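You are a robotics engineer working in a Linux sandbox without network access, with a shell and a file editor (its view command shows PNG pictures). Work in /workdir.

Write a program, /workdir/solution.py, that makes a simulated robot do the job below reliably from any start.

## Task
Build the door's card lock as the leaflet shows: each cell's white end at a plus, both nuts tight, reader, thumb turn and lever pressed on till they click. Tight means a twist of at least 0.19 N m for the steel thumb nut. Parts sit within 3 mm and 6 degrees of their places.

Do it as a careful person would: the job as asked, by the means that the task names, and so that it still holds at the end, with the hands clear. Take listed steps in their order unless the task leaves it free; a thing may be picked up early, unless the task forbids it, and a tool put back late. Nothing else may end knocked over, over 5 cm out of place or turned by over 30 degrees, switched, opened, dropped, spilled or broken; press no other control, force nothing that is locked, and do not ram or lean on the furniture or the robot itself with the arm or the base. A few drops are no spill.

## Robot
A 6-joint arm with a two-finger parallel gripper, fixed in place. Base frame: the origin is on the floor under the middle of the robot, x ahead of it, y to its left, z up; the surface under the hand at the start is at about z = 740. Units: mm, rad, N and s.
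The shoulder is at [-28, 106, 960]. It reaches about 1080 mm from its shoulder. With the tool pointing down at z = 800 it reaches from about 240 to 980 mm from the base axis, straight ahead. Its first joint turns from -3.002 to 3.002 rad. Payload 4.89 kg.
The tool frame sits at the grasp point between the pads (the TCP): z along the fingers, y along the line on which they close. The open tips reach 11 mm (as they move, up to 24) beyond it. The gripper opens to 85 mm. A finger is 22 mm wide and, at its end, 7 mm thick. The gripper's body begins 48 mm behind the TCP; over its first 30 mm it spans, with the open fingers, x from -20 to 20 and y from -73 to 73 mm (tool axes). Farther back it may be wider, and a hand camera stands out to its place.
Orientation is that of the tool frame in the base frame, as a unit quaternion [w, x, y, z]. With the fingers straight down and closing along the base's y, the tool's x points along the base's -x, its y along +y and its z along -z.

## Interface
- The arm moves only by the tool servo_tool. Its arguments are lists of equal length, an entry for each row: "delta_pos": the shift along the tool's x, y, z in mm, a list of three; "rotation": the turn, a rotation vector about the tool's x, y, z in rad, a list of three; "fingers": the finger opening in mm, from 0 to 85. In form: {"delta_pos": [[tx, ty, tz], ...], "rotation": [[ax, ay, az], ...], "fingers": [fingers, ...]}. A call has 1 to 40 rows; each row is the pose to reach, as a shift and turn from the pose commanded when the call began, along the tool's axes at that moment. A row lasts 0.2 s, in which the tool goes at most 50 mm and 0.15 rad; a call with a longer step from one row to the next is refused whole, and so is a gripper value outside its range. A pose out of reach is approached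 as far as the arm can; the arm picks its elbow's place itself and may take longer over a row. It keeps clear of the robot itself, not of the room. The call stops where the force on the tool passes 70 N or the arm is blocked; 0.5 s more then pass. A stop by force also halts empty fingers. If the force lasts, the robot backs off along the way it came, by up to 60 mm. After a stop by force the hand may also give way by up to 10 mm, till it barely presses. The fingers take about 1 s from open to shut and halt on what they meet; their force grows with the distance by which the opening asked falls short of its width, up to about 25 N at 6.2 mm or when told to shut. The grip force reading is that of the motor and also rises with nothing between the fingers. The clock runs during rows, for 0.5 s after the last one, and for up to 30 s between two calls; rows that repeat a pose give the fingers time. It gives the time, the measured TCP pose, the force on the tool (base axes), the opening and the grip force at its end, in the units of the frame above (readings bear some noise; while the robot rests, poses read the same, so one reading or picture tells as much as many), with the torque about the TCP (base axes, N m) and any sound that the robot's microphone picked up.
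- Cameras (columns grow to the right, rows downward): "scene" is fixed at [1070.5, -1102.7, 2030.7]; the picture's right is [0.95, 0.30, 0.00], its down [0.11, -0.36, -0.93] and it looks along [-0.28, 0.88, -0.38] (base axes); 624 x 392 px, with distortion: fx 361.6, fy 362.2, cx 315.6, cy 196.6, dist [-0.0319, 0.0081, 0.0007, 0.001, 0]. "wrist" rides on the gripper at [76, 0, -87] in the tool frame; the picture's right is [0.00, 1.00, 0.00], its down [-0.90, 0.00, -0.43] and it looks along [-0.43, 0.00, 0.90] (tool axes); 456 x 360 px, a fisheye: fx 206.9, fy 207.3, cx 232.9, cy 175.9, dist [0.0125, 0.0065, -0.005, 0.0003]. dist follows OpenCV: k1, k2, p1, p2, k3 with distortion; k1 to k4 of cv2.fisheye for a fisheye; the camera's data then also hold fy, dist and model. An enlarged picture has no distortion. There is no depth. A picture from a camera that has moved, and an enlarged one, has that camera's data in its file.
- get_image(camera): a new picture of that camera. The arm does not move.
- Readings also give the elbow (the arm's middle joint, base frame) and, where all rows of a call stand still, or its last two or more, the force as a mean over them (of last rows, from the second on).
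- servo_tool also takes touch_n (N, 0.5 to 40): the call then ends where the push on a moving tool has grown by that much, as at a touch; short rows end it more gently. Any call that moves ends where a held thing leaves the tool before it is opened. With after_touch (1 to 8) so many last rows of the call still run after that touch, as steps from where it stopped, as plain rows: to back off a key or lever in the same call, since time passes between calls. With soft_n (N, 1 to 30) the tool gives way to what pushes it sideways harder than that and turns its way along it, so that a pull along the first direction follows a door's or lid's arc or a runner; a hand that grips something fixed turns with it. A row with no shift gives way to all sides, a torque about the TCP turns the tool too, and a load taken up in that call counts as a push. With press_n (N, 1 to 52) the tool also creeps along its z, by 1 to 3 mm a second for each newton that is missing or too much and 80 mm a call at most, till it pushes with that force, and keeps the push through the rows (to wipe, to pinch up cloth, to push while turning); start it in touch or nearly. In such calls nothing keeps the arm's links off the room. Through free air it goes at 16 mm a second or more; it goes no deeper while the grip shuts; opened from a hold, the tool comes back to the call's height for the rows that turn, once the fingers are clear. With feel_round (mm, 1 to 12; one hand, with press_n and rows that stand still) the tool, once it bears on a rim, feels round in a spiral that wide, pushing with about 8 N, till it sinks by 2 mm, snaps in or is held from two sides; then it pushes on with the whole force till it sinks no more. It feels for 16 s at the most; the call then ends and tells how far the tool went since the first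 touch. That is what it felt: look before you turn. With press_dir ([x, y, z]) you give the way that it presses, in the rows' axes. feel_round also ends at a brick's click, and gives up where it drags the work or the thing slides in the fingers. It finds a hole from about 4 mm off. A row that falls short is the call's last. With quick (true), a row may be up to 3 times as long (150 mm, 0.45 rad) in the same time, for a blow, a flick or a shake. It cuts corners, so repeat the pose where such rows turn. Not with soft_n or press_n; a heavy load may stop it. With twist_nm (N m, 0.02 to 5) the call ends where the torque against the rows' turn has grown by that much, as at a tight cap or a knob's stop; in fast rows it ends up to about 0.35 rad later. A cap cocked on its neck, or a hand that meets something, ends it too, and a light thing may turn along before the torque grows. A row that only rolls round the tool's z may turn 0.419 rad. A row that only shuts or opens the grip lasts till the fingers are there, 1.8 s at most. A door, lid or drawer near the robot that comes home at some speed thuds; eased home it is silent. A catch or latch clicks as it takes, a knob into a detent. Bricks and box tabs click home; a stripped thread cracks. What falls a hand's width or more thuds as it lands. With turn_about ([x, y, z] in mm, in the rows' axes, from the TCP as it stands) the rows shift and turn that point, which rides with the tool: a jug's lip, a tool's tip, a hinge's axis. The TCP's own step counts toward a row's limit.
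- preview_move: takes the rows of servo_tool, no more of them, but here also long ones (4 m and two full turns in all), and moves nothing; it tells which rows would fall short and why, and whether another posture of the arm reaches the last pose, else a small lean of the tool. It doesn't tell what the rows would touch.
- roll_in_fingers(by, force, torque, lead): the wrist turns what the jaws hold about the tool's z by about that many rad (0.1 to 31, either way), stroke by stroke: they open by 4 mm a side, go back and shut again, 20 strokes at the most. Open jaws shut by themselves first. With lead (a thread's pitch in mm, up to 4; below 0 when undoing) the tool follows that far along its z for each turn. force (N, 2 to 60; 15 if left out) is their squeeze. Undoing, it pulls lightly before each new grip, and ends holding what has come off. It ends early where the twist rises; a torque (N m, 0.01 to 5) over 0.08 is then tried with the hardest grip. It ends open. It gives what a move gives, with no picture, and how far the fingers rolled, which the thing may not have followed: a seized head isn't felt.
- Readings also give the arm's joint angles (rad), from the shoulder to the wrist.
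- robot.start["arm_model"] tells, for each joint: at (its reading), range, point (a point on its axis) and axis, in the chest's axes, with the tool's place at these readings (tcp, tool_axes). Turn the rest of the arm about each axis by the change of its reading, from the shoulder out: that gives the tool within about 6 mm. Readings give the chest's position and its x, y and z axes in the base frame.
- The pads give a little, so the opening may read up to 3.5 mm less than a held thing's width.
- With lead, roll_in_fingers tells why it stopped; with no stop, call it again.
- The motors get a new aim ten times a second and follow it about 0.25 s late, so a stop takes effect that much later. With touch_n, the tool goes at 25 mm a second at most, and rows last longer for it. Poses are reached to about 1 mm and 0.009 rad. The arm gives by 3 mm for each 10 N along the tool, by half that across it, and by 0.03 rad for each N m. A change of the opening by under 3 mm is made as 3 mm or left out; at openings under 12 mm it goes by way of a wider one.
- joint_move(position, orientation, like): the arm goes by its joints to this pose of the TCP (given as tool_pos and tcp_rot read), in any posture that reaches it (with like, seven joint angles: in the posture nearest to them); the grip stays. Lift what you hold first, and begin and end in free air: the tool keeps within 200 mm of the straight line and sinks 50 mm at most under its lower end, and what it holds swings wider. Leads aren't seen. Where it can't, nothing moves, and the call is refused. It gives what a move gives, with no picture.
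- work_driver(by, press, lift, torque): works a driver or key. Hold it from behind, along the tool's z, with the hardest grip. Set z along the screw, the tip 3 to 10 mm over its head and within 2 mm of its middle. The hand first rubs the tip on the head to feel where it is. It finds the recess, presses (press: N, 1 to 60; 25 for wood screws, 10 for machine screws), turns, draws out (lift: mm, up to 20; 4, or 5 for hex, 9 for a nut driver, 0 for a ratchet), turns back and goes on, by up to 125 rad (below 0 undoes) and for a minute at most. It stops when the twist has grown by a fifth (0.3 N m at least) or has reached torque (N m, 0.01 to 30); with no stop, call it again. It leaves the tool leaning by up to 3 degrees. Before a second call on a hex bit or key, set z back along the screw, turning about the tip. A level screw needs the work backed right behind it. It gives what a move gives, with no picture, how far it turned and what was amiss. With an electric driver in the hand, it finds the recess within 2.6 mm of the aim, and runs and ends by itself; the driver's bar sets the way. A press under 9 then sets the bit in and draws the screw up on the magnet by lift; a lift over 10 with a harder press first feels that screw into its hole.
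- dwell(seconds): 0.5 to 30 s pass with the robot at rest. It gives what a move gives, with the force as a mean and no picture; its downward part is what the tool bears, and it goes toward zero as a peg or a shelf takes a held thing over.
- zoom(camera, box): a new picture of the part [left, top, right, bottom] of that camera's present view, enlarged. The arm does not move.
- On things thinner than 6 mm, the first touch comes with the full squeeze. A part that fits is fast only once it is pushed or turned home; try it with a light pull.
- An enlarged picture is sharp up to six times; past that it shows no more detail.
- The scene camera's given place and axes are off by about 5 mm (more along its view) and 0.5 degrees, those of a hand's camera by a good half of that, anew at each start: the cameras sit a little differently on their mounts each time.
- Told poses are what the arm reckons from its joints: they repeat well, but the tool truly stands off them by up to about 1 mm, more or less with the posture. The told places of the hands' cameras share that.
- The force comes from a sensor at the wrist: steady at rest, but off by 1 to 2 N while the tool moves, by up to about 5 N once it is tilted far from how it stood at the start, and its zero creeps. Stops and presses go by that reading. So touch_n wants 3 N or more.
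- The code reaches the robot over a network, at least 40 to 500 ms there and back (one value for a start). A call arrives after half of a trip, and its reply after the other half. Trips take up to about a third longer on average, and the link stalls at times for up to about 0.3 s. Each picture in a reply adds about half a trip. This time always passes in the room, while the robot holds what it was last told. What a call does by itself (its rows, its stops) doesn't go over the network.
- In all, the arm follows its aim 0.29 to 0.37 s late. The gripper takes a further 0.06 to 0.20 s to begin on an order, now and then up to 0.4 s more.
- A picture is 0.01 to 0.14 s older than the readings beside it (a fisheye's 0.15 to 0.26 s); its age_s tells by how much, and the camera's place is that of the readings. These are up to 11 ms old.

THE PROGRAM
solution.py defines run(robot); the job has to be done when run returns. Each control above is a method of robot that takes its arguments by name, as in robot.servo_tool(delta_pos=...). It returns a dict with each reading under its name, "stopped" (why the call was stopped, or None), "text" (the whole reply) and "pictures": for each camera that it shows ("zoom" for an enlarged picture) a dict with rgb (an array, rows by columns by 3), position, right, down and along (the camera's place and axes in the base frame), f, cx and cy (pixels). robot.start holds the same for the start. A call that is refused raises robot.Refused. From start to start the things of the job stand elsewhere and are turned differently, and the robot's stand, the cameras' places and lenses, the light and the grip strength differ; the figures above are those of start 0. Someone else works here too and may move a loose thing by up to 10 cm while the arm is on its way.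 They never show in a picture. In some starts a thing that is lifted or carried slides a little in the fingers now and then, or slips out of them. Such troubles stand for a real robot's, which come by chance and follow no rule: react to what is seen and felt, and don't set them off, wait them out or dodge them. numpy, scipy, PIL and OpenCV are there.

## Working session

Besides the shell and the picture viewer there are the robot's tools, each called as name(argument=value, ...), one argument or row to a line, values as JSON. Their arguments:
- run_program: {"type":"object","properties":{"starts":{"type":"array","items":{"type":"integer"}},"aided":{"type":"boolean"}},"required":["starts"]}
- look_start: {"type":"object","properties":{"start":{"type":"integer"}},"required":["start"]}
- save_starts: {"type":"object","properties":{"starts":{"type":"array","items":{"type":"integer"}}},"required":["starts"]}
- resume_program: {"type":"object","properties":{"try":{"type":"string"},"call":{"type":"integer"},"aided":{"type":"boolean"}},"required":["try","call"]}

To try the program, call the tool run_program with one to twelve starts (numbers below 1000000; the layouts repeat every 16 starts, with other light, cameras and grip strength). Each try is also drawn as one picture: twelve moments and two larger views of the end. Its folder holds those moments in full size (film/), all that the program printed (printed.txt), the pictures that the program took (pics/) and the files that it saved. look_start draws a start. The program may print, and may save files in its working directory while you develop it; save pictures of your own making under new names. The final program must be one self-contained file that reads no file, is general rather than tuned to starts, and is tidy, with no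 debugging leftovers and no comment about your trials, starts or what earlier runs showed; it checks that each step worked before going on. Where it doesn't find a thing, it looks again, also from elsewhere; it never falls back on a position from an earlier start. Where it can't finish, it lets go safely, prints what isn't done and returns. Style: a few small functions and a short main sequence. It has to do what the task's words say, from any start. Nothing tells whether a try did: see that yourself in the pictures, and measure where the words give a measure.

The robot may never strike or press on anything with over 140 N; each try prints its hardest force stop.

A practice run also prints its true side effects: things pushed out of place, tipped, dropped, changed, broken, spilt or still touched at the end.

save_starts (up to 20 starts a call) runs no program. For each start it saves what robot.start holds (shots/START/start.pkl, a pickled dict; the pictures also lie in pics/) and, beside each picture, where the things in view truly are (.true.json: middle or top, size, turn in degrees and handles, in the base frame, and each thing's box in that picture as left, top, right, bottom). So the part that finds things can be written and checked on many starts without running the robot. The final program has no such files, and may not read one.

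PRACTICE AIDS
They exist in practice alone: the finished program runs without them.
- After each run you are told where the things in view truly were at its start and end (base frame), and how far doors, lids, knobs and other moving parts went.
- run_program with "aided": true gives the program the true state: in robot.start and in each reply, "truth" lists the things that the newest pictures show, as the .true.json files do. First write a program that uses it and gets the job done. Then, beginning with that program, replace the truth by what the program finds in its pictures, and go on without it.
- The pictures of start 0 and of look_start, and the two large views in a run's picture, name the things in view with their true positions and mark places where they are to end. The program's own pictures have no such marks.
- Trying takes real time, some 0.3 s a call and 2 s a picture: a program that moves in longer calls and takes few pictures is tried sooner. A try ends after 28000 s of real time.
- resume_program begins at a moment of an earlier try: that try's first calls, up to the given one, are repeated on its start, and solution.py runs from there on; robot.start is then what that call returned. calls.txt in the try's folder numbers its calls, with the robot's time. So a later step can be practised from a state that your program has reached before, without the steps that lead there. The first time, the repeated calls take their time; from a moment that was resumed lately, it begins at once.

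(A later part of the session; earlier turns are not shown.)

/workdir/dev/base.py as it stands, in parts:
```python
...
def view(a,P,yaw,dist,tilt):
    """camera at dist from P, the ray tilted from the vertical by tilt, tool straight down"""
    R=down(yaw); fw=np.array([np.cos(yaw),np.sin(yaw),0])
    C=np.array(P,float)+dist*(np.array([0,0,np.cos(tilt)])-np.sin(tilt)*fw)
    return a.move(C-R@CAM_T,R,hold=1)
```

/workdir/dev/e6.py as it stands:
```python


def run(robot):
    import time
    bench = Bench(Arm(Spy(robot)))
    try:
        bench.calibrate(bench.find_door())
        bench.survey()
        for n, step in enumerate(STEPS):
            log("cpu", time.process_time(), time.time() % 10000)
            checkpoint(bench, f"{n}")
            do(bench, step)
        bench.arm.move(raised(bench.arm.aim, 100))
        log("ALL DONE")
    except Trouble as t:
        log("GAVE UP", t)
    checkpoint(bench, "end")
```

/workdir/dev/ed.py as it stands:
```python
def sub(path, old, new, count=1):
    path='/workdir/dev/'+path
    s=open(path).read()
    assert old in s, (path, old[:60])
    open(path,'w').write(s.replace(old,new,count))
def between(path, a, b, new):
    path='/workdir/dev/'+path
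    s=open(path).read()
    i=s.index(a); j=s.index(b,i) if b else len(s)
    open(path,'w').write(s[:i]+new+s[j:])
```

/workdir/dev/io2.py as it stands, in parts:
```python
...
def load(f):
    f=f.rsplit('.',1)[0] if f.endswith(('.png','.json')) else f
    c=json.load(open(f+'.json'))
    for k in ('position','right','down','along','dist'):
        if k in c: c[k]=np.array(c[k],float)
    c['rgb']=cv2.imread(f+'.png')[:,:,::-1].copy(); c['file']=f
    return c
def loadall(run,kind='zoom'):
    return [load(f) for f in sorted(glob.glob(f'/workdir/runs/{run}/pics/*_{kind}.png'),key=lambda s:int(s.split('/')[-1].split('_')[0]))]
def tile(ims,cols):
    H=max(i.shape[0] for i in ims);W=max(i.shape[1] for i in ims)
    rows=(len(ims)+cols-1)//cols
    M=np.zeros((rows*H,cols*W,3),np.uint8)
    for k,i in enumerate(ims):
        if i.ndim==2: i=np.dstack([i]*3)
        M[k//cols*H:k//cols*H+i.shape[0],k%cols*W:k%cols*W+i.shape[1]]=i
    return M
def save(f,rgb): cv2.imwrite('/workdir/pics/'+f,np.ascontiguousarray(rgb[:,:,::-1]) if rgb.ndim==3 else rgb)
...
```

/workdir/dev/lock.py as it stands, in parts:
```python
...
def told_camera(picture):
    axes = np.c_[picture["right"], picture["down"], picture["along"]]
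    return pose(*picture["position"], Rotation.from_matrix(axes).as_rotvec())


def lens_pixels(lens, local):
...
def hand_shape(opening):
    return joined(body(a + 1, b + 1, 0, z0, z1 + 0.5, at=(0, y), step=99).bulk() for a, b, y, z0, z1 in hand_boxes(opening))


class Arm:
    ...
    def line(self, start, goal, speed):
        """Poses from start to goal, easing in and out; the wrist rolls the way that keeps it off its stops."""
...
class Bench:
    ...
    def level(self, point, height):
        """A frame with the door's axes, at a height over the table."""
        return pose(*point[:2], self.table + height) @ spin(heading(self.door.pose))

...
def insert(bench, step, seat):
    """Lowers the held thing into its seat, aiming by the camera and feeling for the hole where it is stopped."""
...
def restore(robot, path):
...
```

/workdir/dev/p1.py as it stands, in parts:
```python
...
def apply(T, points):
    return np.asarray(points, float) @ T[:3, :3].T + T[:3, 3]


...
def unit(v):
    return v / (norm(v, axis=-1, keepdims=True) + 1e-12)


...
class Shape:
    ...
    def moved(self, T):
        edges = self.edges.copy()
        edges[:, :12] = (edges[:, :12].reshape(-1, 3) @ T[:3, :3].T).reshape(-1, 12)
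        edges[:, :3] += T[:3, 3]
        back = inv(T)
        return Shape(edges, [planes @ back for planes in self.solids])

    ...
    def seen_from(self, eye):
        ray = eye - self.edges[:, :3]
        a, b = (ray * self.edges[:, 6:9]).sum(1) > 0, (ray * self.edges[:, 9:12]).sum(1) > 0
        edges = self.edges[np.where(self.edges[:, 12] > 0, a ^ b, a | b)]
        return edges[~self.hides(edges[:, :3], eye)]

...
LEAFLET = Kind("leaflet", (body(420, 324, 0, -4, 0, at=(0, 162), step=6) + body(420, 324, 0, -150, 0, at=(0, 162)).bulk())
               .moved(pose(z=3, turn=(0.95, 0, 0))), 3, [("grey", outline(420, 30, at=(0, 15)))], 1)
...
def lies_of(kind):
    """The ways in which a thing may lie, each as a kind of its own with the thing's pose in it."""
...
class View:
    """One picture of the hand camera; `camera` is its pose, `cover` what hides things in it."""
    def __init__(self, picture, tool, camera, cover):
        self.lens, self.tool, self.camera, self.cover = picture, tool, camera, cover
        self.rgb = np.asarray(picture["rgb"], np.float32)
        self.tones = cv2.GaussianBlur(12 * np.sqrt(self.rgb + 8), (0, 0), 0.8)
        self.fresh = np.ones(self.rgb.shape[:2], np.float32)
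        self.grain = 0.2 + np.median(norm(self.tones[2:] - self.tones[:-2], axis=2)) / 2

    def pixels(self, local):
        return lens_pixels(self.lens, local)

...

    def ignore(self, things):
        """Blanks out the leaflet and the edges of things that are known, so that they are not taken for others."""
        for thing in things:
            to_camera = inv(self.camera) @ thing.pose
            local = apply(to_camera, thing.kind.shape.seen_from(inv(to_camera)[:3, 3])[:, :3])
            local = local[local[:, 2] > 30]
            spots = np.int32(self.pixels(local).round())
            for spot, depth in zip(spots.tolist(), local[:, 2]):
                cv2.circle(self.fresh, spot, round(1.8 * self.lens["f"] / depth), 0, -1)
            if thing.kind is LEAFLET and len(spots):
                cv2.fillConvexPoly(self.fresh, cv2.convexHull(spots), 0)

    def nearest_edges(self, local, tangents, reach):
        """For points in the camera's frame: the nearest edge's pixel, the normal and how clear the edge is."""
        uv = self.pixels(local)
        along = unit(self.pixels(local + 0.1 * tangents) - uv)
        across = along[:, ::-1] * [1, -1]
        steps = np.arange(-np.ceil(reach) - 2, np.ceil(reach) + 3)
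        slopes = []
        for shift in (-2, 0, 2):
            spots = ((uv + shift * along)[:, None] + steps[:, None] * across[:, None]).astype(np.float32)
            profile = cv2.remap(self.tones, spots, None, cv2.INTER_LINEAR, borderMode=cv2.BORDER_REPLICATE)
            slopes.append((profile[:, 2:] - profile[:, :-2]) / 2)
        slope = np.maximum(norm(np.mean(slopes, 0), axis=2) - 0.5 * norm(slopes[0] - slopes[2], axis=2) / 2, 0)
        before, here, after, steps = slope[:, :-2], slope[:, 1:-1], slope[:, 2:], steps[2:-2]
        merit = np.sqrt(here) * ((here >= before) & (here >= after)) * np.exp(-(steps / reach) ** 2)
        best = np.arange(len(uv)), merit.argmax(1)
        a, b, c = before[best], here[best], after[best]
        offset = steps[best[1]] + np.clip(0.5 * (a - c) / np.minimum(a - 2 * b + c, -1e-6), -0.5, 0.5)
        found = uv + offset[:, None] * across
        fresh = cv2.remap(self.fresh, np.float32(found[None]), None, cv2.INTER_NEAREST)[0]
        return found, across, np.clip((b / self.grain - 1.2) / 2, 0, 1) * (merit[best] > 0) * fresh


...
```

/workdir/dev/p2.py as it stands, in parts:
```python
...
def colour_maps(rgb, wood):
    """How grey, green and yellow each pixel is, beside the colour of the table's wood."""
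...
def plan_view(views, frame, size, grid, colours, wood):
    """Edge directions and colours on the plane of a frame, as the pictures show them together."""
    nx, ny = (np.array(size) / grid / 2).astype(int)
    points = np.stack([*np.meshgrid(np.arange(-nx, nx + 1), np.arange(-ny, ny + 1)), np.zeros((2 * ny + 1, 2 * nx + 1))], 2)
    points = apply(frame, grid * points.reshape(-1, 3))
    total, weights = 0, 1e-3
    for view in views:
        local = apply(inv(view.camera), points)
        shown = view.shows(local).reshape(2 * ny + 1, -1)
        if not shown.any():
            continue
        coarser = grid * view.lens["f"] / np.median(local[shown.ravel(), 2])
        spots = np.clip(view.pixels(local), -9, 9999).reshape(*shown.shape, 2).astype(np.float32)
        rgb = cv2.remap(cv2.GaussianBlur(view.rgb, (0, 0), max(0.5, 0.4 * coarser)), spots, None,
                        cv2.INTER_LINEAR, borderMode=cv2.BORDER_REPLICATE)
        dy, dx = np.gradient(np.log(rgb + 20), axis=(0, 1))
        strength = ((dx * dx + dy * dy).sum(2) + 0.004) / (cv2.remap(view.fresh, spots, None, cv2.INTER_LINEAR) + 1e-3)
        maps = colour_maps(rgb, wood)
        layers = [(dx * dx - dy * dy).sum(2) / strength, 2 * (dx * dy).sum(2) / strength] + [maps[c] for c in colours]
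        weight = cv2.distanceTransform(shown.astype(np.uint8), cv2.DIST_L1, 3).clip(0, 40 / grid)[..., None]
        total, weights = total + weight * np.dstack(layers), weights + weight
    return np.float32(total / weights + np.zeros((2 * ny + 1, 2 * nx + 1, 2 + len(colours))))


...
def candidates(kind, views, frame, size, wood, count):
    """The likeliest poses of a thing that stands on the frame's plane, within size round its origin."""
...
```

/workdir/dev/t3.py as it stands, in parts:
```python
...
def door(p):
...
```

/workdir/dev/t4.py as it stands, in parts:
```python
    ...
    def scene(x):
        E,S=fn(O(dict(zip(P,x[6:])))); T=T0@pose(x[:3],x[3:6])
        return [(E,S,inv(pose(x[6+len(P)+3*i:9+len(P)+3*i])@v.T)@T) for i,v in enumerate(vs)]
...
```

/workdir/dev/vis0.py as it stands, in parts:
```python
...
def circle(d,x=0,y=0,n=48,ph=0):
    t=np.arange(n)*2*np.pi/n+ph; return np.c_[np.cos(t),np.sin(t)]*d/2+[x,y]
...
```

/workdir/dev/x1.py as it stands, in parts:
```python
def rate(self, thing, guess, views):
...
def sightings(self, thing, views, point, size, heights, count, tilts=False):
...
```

View /workdir/pics/found6.png

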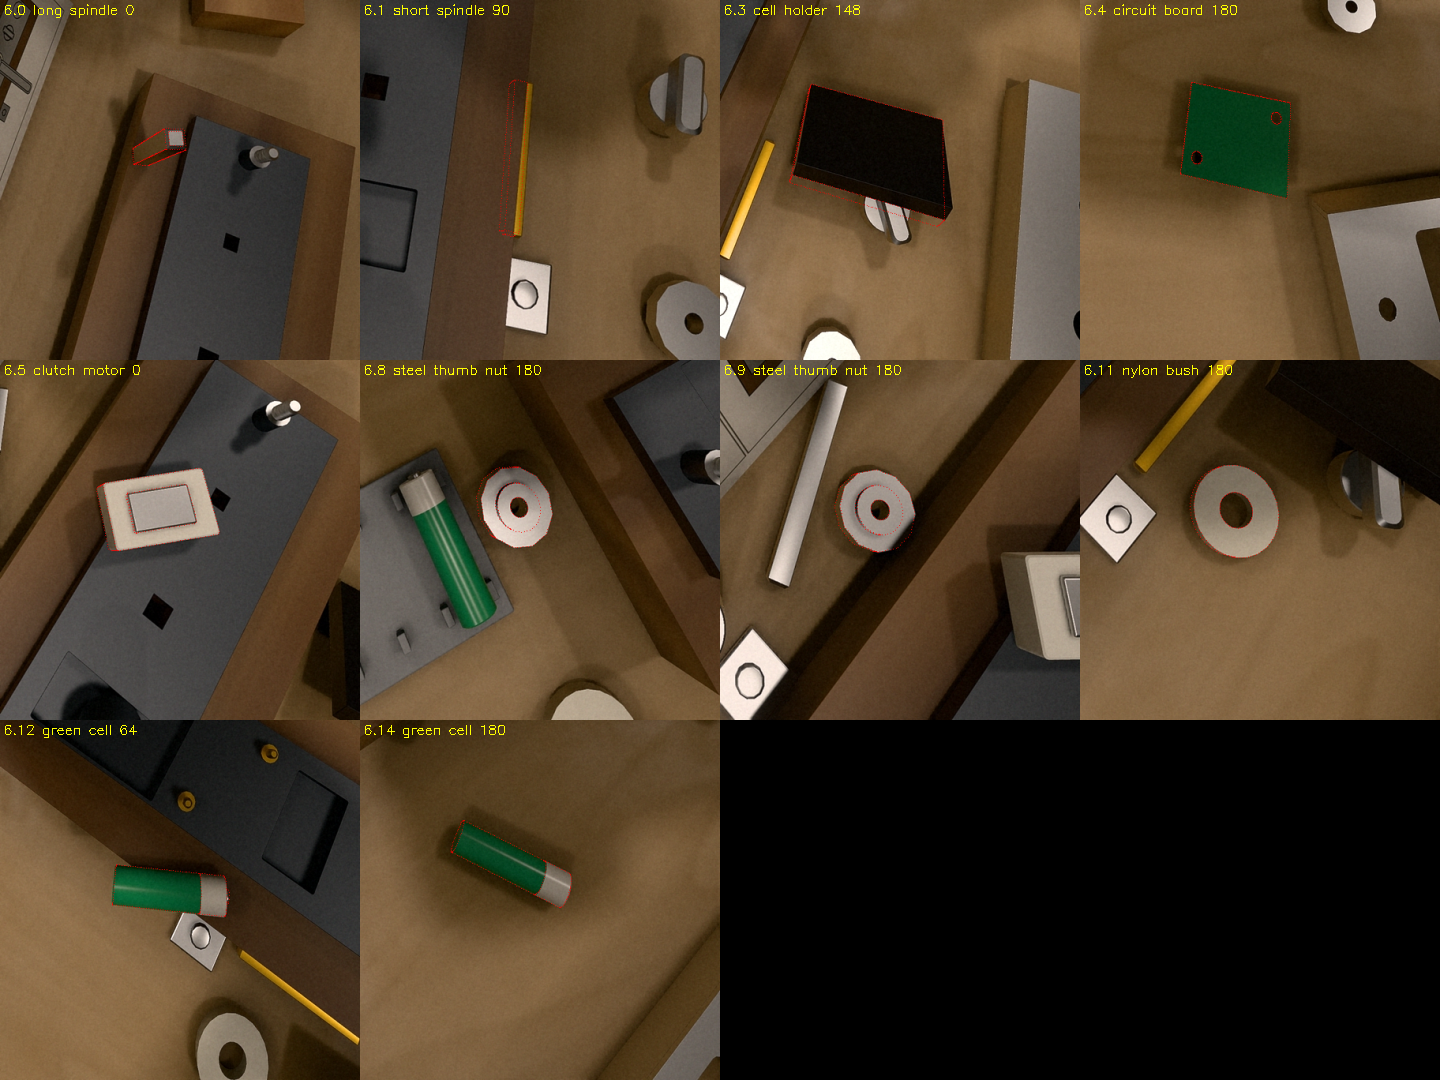

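```bash
cd /workdir && python - <<'E'
import sys; sys.path.insert(0,'/workdir/dev')
from ed import *
sub('p1.py','''        self.fresh = np.ones(self.rgb.shape[:2], np.float32)
''','''        self.new_edges, self.new_areas = np.ones((2, *self.rgb.shape[:2]), np.float32)
''')
between('p1.py','    def ignore(','    def nearest_edges','''    def ignore(self, things):
        """Blanks out things that are known, so that they are not taken for others."""
        for thing in things:
            to_camera = inv(self.camera) @ thing.pose
            local = apply(to_camera, thing.kind.shape.seen_from(inv(to_camera)[:3, 3])[:, :3])
            local = local[local[:, 2] > 30]
            spots = np.int32(self.pixels(local).round())
            for spot, depth in zip(spots.tolist(), local[:, 2]):
                cv2.circle(self.new_edges, spot, round(1.8 * self.lens["f"] / depth), 0, -1)
            for mask in [self.new_areas] + [self.new_edges] * (thing.kind is LEAFLET) if len(spots) else []:
                cv2.fillConvexPoly(mask, cv2.convexHull(spots), 0)

''')
sub('p1.py','''        fresh = cv2.remap(self.fresh, np.float32(found[None]), None, cv2.INTER_NEAREST)[0]
        return found, across, np.clip((b / self.grain - 1.2) / 2, 0, 1) * (merit[best] > 0) * fresh''','''        new = cv2.remap(self.new_edges, np.float32(found[None]), None, cv2.INTER_NEAREST)[0]
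        return found, across, np.clip((b / self.grain - 1.2) / 2, 0, 1) * (merit[best] > 0) * new''')
sub('p2.py','''        strength = ((dx * dx + dy * dy).sum(2) + 0.004) / (cv2.remap(view.fresh, spots, None, cv2.INTER_LINEAR) + 1e-3)
        maps = colour_maps(rgb, wood)
        layers = [(dx * dx - dy * dy).sum(2) / strength, 2 * (dx * dy).sum(2) / strength] + [maps[c] for c in colours]
''','''        new_edges, new_areas = (cv2.remap(mask, spots, None, cv2.INTER_LINEAR) for mask in (view.new_edges, view.new_areas))
        gain = new_edges / ((dx * dx + dy * dy).sum(2) + 0.004)
        maps = colour_maps(rgb, wood)
        maps["grey"] *= new_areas
        layers = [gain * (dx * dx - dy * dy).sum(2), 2 * gain * (dx * dy).sum(2)] + [maps[c] for c in colours]
''')
E
cat > dev/t14.py <<'E'
import sys,time,glob,pickle; sys.path.insert(0,'/workdir/dev')
from lock import *
from io2 import tile,save,draw
np.set_printoptions(precision=2,suppress=True,linewidth=200)
class R: start={}; Refused=Exception
exec(open('/workdir/dev/x1.py').read())
for r in sys.argv[1:]:
  b,_=restore(R,f'/workdir/runs/024_start{r}/cp_0.pkl')
  for f in sorted(glob.glob(f'/workdir/runs/024_start{r}/case*.pkl'),key=lambda s:int(s.split('case')[1][:-4])):
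    d=pickle.load(open(f,'rb')); th=b.things[d['index']]; tr=d['truth']; c=np.array(tr['centre'])
    views=[View(l,t,cam,hand_shape(w).moved(t)) for l,t,cam,w in d['views']]
    eye=views[0].camera[:3,3]
    def off(T): return norm(np.cross(apply(T,th.kind.middle)-c,unit(eye-c)))
    views[0].ignore(t for t in b.things if t is not th)
    DEEP=25
    hits=[(s,T@P) for lie,P in lies_of(th.kind) for h in (0,48) for s,T in candidates(lie,views[:1],b.level(d['drop'],h),(330,330),b.wood,4)]
    hits.sort(key=lambda h:-h[0])
    rated=[(s,rate(b,th,T,views[:1])) for s,T in hits[:16]]
    def show(key):
        out=[]
        for s,x in sorted(rated,key=key):
            m=apply(x[2],th.kind.middle)
            if all(norm(np.cross(m-o[0],unit(eye-m)))>20 for o in out): out.append((m,s,x[1],off(x[2])))
        return ' '.join('%s%.2f/%.2f'%('*' if o[3]<20 else '',o[1],o[2]) for o in out[:4])
    print(r,f.split('case')[1][:-4],tr['name'],tr['tilt'],'|',show(lambda x:-x[0]),'|',show(lambda x:-x[0]-x[1][1]),flush=True)
    pk=f'/tmp/pose_{r}_{f.split("case")[1]}'
    try: th.pose=pickle.load(open(pk,'rb'))
    except Exception:
        th.pose=sightings(b,th,views[1:],c+[5,-4,0],(50,50),range(0,80,10),2,True)[0][2]; pickle.dump(th.pose,open(pk,'wb'))
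E
bash dev/mk.sh dev/e6.py; export OMP_NUM_THREADS=1 OPENBLAS_NUM_THREADS=1; (python dev/t14.py 3 > /tmp/a3.txt 2>&1 & python dev/t14.py 7 6 > /tmp/a7.txt 2>&1; wait); cat /tmp/a3.txt /tmp/a7.txt | cut -c1-210
```

```text
3 0 long spindle 90 | 0.43/0.52 0.42/0.29 *0.39/0.63 0.32/0.25 | 0.42/0.63 *0.39/0.63 0.39/0.48 0.30/0.32
3 1 short spindle 0 | 0.62/0.17 0.60/0.00 0.59/0.50 *0.59/0.32 | 0.35/0.81 0.59/0.50 0.58/0.48 *0.59/0.32
3 2 lever handle 179 | *0.72/0.58 0.61/0.28 *0.46/0.36 | *0.72/0.58 0.61/0.28 *0.46/0.36
3 3 cell holder 0 | *0.74/0.99 0.56/0.71 0.47/0.56 0.43/0.24 | *0.74/0.99 *0.56/0.79 0.47/0.56 0.41/0.56
3 4 circuit board 180 | *0.75/0.80 | *0.75/0.80
3 5 clutch motor 90 | 0.61/0.38 *0.56/0.51 0.32/0.36 0.30/0.18 | *0.56/0.51 0.61/0.38 0.32/0.36 0.30/0.18
3 6 card reader 172 | *0.63/0.77 *0.47/0.49 | *0.63/0.77 *0.47/0.49
3 7 thumb turn 0 | 0.59/0.47 0.46/0.39 *0.44/0.61 | *0.42/0.67 0.50/0.58 0.46/0.39
3 8 steel thumb nut 180 | *0.93/0.86 0.65/0.35 0.49/0.61 | *0.93/0.86 0.49/0.61 0.65/0.35
3 11 nylon bush 0 | 0.61/0.25 0.45/0.16 *0.44/0.14 0.42/0.27 | *0.38/0.78 0.38/0.48 0.61/0.25 0.42/0.27
3 12 green cell 42 | *0.68/0.79 0.45/0.32 0.42/0.35 | *0.68/0.79 0.41/0.54 0.42/0.35
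3 14 green cell 4 | *0.59/0.87 0.40/0.26 0.36/0.19 | *0.59/0.87 0.40/0.26 0.36/0.19
7 0 long spindle 0 | 0.54/0.27 0.43/0.62 *0.36/0.71 0.36/0.33 | 0.43/0.81 *0.36/0.71 0.54/0.27 0.33/0.36
7 1 short spindle 0 | *0.78/0.55 0.45/0.26 0.44/0.08 0.41/0.54 | *0.77/0.59 0.41/0.54 0.41/0.44 0.39/0.34
7 3 cell holder 180 | *0.80/0.99 *0.48/0.80 0.37/0.30 | *0.80/0.99 *0.48/0.80 0.37/0.30
7 4 circuit board 173 | *0.67/0.85 | *0.67/0.85
7 5 clutch motor 0 | 0.83/0.27 0.63/0.52 *0.58/0.78 0.54/0.49 | *0.54/0.91 0.62/0.68 0.52/0.60 0.54/0.49
7 6 card reader 20 | *0.67/0.30 *0.46/0.42 *0.43/0.24 0.42/0.38 | *0.57/0.60 *0.46/0.42 0.42/0.38
7 8 steel thumb nut 0 | 0.63/0.40 *0.57/0.90 0.56/0.54 0.46/0.76 | *0.57/0.90 0.46/0.76 0.56/0.54 0.63/0.40
7 9 steel thumb nut 0 | 0.64/0.29 0.58/0.42 0.54/0.29 0.49/0.35 | 0.60/0.44 0.58/0.42 0.40/0.50 0.54/0.29
7 10 spring cassette 180 | *0.89/1.00 0.66/0.42 0.56/0.64 0.30/0.30 | *0.89/1.00 0.56/0.64 0.62/0.54 0.57/0.49
7 11 nylon bush 0 | 0.62/0.17 *0.59/0.87 0.53/0.42 0.49/0.00 | *0.59/0.87 0.51/0.47 0.62/0.17 0.42/0.33
7 12 green cell 9 | *0.54/0.87 0.44/0.25 0.42/0.31 | *0.54/0.87 0.42/0.31 0.44/0.25
7 13 green cell 59 | *0.72/0.91 0.43/0.46 0.43/0.54 0.39/0.35 | *0.72/0.91 0.41/0.59 0.43/0.46 0.39/0.35
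7 14 green cell 47 | 0.66/0.93 *0.64/0.87 0.41/0.72 | 0.66/0.93 *0.64/0.87 0.41/0.72
6 0 long spindle 0 | 0.62/0.18 0.46/0.43 0.35/0.22 0.35/0.22 | 0.45/0.54 *0.32/0.61 0.34/0.47 0.62/0.18
6 1 short spindle 90 | *0.69/0.78 0.62/0.51 0.57/0.35 0.52/0.22 | *0.69/0.78 0.62/0.51 0.53/0.58 0.51/0.55
6 3 cell holder 148 | 0.37/0.13 0.36/0.54 *0.36/0.78 0.36/0.15 | *0.36/0.78 0.35/0.64 0.35/0.48 0.34/0.20
6 4 circuit board 180 | *0.76/1.00 | *0.76/1.00
6 5 clutch motor 0 | 0.60/0.38 0.59/0.48 *0.43/0.92 | *0.43/0.92 0.37/0.72 0.59/0.48
6 8 steel thumb nut 180 | *0.87/0.88 0.47/0.28 0.42/0.35 0.33/0.15 | *0.87/0.88 0.37/0.40 0.42/0.35 0.33/0.15
6 9 steel thumb nut 180 | *0.86/0.99 0.62/0.47 0.59/0.49 0.52/0.44 | *0.86/0.99 0.59/0.67 0.62/0.47 0.48/0.50
6 11 nylon bush 180 | 0.78/0.58 0.75/0.49 *0.75/0.99 0.45/0.30 | *0.75/0.99 0.78/0.58 0.65/0.60 0.45/0.30
6 12 green cell 64 | *0.55/0.97 0.45/0.38 0.44/0.30 | *0.55/0.97 0.45/0.38 0.41/0.32
6 14 green cell 180 | *0.68/0.87 0.47/0.45 0.47/0.30 | *0.68/0.87 0.44/0.58 0.41/0.40
```

```bash
cd /workdir && ls shots | head -30 | tr '\n' ' '; ls shots/0 shots/0/pics; python - <<'E'
import json,glob,numpy as np
print(json.dumps(json.load(open(glob.glob('/workdir/shots/0/pics/*scene.true.json')[0])))[:1500])
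E
```

```text
0 1 10 11 12 13 14 15 2 3 4 5 6 7 8 9 shots/0:
pics
start.pkl

shots/0/pics:
000_scene.json
000_scene.png
000_scene.true.json
000_wrist.json
000_wrist.png
000_wrist.true.json
{"time_s": 0.0, "things": [{"name": "long spindle", "centre": [839.0, 435.0, 783.0], "size": [8.0, 8.0, 75.0], "yaw": -40.0, "tilt": 0, "foot_top_z": [746.0, 821.0]}, {"name": "short spindle", "centre": [872.0, 408.0, 777.0], "size": [6.0, 6.0, 62.0], "yaw": -40.0, "tilt": 0, "foot_top_z": [746.0, 808.0]}, {"name": "spring cassette", "centre": [783.0, 263.0, 746.0], "size": [42.0, 42.0, 12.0], "yaw": -88.0, "tilt": 0, "foot_top_z": [740.0, 752.0], "box": [337, 332, 345, 341]}, {"name": "clutch motor", "centre": [646.0, 400.0, 750.0], "size": [24.0, 40.0, 20.0], "yaw": -65.0, "tilt": 0, "foot_top_z": [740.0, 760.0], "box": [318, 310, 326, 316]}, {"name": "circuit board", "centre": [236.0, 605.0, 746.0], "size": [40.0, 52.0, 12.0], "yaw": -135.0, "tilt": 0, "foot_top_z": [740.0, 751.0], "box": [263, 277, 273, 283]}, {"name": "cell holder", "centre": [282.0, 666.0, 745.0], "size": [76.0, 54.0, 10.0], "yaw": 112.0, "tilt": 0, "foot_top_z": [740.0, 750.0], "box": [274, 271, 283, 280]}, {"name": "green cell", "centre": [358.0, 904.0, 747.0], "size": [50.0, 14.0, 14.0], "yaw": 16.0, "tilt": 0, "foot_top_z": [740.0, 754.0]}, {"name": "green cell", "centre": [354.0, 809.0, 747.0], "size": [50.0, 14.0, 14.0], "yaw": 123.0, "tilt": 0, "foot_top_z": [740.0, 754.0]}, {"name": "green cell", "centre": [570.0, 846.0, 747.0], "size": [50.0, 14.0, 14.0], "yaw": 82.0, "tilt": 0, "foot_top_z": [740.0, 754.0]}, {"name": "green cell", "centre": [502.0, 734.0, 750.0], "size": [50.0, 14.0, 14.0], "y
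```

```bash
cd /workdir && cat > dev/t15.py <<'E'
import sys,json,glob; sys.path.insert(0,'/workdir/dev')
import numpy as np,cv2
from io2 import save,tile
ims=[];names=set()
for s in range(16):
    th={}
    L=[]
    for f in glob.glob(f'/workdir/shots/{s}/pics/*.true.json'):
        for t in json.load(open(f))['things']:
            if not any(o['name']==t['name'] and o['centre']==t['centre'] for o in L): L.append(t)
    names|={t['name'] for t in L}
    d=[t for t in L if t['name'].startswith('door')]
    if not d: print(s,[t['name'] for t in L]); continue
    d=d[0]; a=np.radians(d['yaw']); c=np.array(d['centre'][:2])
    if d['size'][1]>d['size'][0]: a+=np.pi/2
    R=np.array([[np.cos(a),np.sin(a)],[-np.sin(a),np.cos(a)]])
    if (R@(np.array([60,0])-c))[1]>0: R=-R; a+=np.pi
    im=np.full((330,480,3),255,np.uint8); k=0.33
    P=lambda p:(int(240+k*p[0]),int(110-k*p[1]))
    for t in L:
        p=R@(np.array(t['centre'][:2])-c); y=np.radians(t['yaw'])-a
        sx,sy=t['size'][0]/2,t['size'][1]/2
        pts=np.array([P(p+np.array([[np.cos(y),-np.sin(y)],[np.sin(y),np.cos(y)]])@[i*sx,j*sy]) for i,j in ((1,1),(-1,1),(-1,-1),(1,-1))])
        col=(0,160,0) if 'green' in t['name'] else (0,0,0)
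        cv2.polylines(im,[pts],True,col,1)
    ax=R@(np.array([60,0])-c); cv2.circle(im,P(ax),int(915*k),(255,0,0),1); cv2.circle(im,P(ax),4,(255,0,0),-1)
    cv2.putText(im,str(s),(3,14),0,0.5,(0,0,255),1); ims.append(im)
print(names)
save('layouts.png',tile(ims,4))
E
python dev/t15.py
```

```text
0 ['long spindle', 'short spindle', 'spring cassette', 'clutch motor', 'circuit board', 'cell holder', 'green cell', 'green cell', 'green cell', 'green cell', 'lock cover', 'nylon bush', 'steel thumb nut', 'steel thumb nut', 'card reader', 'thumb turn']
1 ['spring cassette', 'clutch motor', 'circuit board', 'cell holder', 'green cell', 'lock cover', 'card reader', 'thumb turn', 'lever handle']
2 ['spring cassette', 'clutch motor', 'circuit board', 'cell holder', 'green cell', 'green cell', 'lock cover', 'nylon bush', 'steel thumb nut', 'steel thumb nut', 'card reader', 'thumb turn', 'lever handle', 'zero button', 'red service button', 'one button']
3 ['spring cassette', 'clutch motor', 'circuit board', 'cell holder', 'green cell', 'lock cover', 'nylon bush', 'steel thumb nut', 'steel thumb nut', 'card reader', 'thumb turn', 'lever handle', 'zero button', 'one button', 'red service button', 'five button']
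4 ['long spindle', 'spring cassette', 'clutch motor', 'circuit board', 'cell holder', 'green cell', 'green cell', 'green cell', 'green cell', 'lock cover', 'nylon bush', 'steel thumb nut', 'steel thumb nut', 'card reader', 'thumb turn', 'lever handle']
5 ['spring cassette', 'clutch motor', 'circuit board', 'cell holder', 'green cell', 'green cell', 'green cell', 'lock cover', 'nylon bush', 'steel thumb nut', 'card reader', 'thumb turn', 'lever handle', 'zero button', 'one button', 'five button']
6 ['long spindle', 'short spindle', 'spring cassette', 'clutch motor', 'circuit board', 'cell holder', 'green cell', 'lock cover', 'nylon bush', 'steel thumb nut', 'steel thumb nut', 'card reader', 'thumb turn', 'lever handle', 'spindle block', 'body wash bottle']
7 ['long spindle', 'short spindle', 'spring cassette', 'clutch motor', 'circuit board', 'cell holder', 'green cell', 'green cell', 'green cell', 'green cell', 'lock cover', 'nylon bush', 'steel thumb nut', 'steel thumb nut', 'card reader', 'thumb turn']
8 ['spring cassette', 'clutch motor', 'circuit board', 'cell holder', 'green cell', 'green cell', 'green cell', 'lock cover', 'nylon bush', 'steel thumb nut', 'steel thumb nut', 'card reader', 'thumb turn', 'lever handle', 'zero button', 'one button']
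9 ['long spindle', 'spring cassette', 'clutch motor', 'circuit board', 'cell holder', 'green cell', 'green cell', 'green cell', 'green cell', 'lock cover', 'nylon bush', 'steel thumb nut', 'steel thumb nut', 'card reader', 'thumb turn', 'lever handle']
10 ['long spindle', 'spring cassette', 'circuit board', 'cell holder', 'green cell', 'green cell', 'green cell', 'green cell', 'lock cover', 'nylon bush', 'steel thumb nut', 'steel thumb nut', 'card reader', 'thumb turn', 'lever handle']
11 ['long spindle', 'spring cassette', 'clutch motor', 'circuit board', 'cell holder', 'green cell', 'green cell', 'green cell', 'lock cover', 'nylon bush', 'steel thumb nut', 'steel thumb nut', 'card reader', 'thumb turn', 'lever handle', 'zero button']
12 ['long spindle', 'spring cassette', 'clutch motor', 'circuit board', 'cell holder', 'green cell', 'green cell', 'green cell', 'green cell', 'lock cover', 'nylon bush', 'steel thumb nut', 'steel thumb nut', 'card reader', 'thumb turn', 'lever handle']
13 ['long spindle', 'spring cassette', 'clutch motor', 'circuit board', 'cell holder', 'green cell', 'green cell', 'green cell', 'lock cover', 'steel thumb nut', 'steel thumb nut', 'card reader', 'thumb turn', 'lever handle']
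14 ['long spindle', 'spring cassette', 'clutch motor', 'circuit board', 'cell holder', 'green cell', 'green cell', 'green cell', 'green cell', 'lock cover', 'nylon bush', 'steel thumb nut', 'steel thumb nut', 'card reader', 'thumb turn', 'lever handle']
15 ['long spindle', 'spring cassette', 'clutch motor', 'circuit board', 'cell holder', 'green cell', 'green cell', 'green cell', 'green cell', 'lock cover', 'nylon bush', 'steel thumb nut', 'steel thumb nut', 'card reader', 'thumb turn', 'lever handle']
{'spring cassette', 'body wash bottle', 'card reader', 'zero button', 'one button', 'cell holder', 'short spindle', 'long spindle', 'nylon bush', 'red service button', 'lock cover', 'green cell', 'five button', 'thumb turn', 'lever handle', 'spindle block', 'circuit board', 'clutch motor', 'steel thumb nut'}Traceback (most recent call last):
  File "/workdir/dev/t15.py", line 29, in <module>
    save('layouts.png',tile(ims,4))
                       ~~~~^^^^^^^
  File "/workdir/dev/io2.py", line 12, in tile
    H=max(i.shape[0] for i in ims);W=max(i.shape[1] for i in ims)
ValueError: max() iterable argument is empty
```

```bash
cd /workdir && cat > dev/t16.py <<'E'
import sys,glob; sys.path.insert(0,'/workdir/dev')
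from lock import *
from io2 import *
class R: start={}; Refused=Exception
ims=[]
for run in sys.argv[1:]:
    b,_=restore(R,f'/workdir/runs/{run}/cp_0.pkl')
    pics=loadall(run)[7:15]
    g=2.0
    uu,vv=np.meshgrid(np.arange(-700,700,g),np.arange(380,-380,-g))
    P=apply(b.door.pose,np.c_[uu.ravel(),vv.ravel(),np.full(uu.size,-45)])
    out=np.zeros((*uu.shape,3),np.uint8); best=np.full(uu.shape,1e9)
    for p in pics:
        cam=told_camera(p); loc=apply(inv(cam),P); uv=lens_pixels(p,loc).reshape(*uu.shape,2).astype(np.float32)
        d=np.abs(uv-228).max(2); ok=(d<226)&(d<best)&(loc[:,2].reshape(uu.shape)>0)
        out[ok]=cv2.remap(p['rgb'],uv,None,cv2.INTER_LINEAR)[ok]; best[ok]=d[ok]
    Q=lambda u,v:(int((u+700)/g),int((380-v)/g))
    for u in (-480,480): cv2.line(out,Q(u,380),Q(u,-380),(255,0,0))
    ax=apply(inv(b.door.pose),[60,0,790]); cv2.circle(out,Q(*ax[:2]),int(915/g),(0,0,255))
    cv2.putText(out,run,(3,14),0,0.5,(255,255,0),1); ims.append(out)
save('mosaic.png',tile(ims,2))
E
python dev/t16.py 023_start0 023_start1 023_start2 023_start3 023_start4 023_start5
```

```text
(no output)
```

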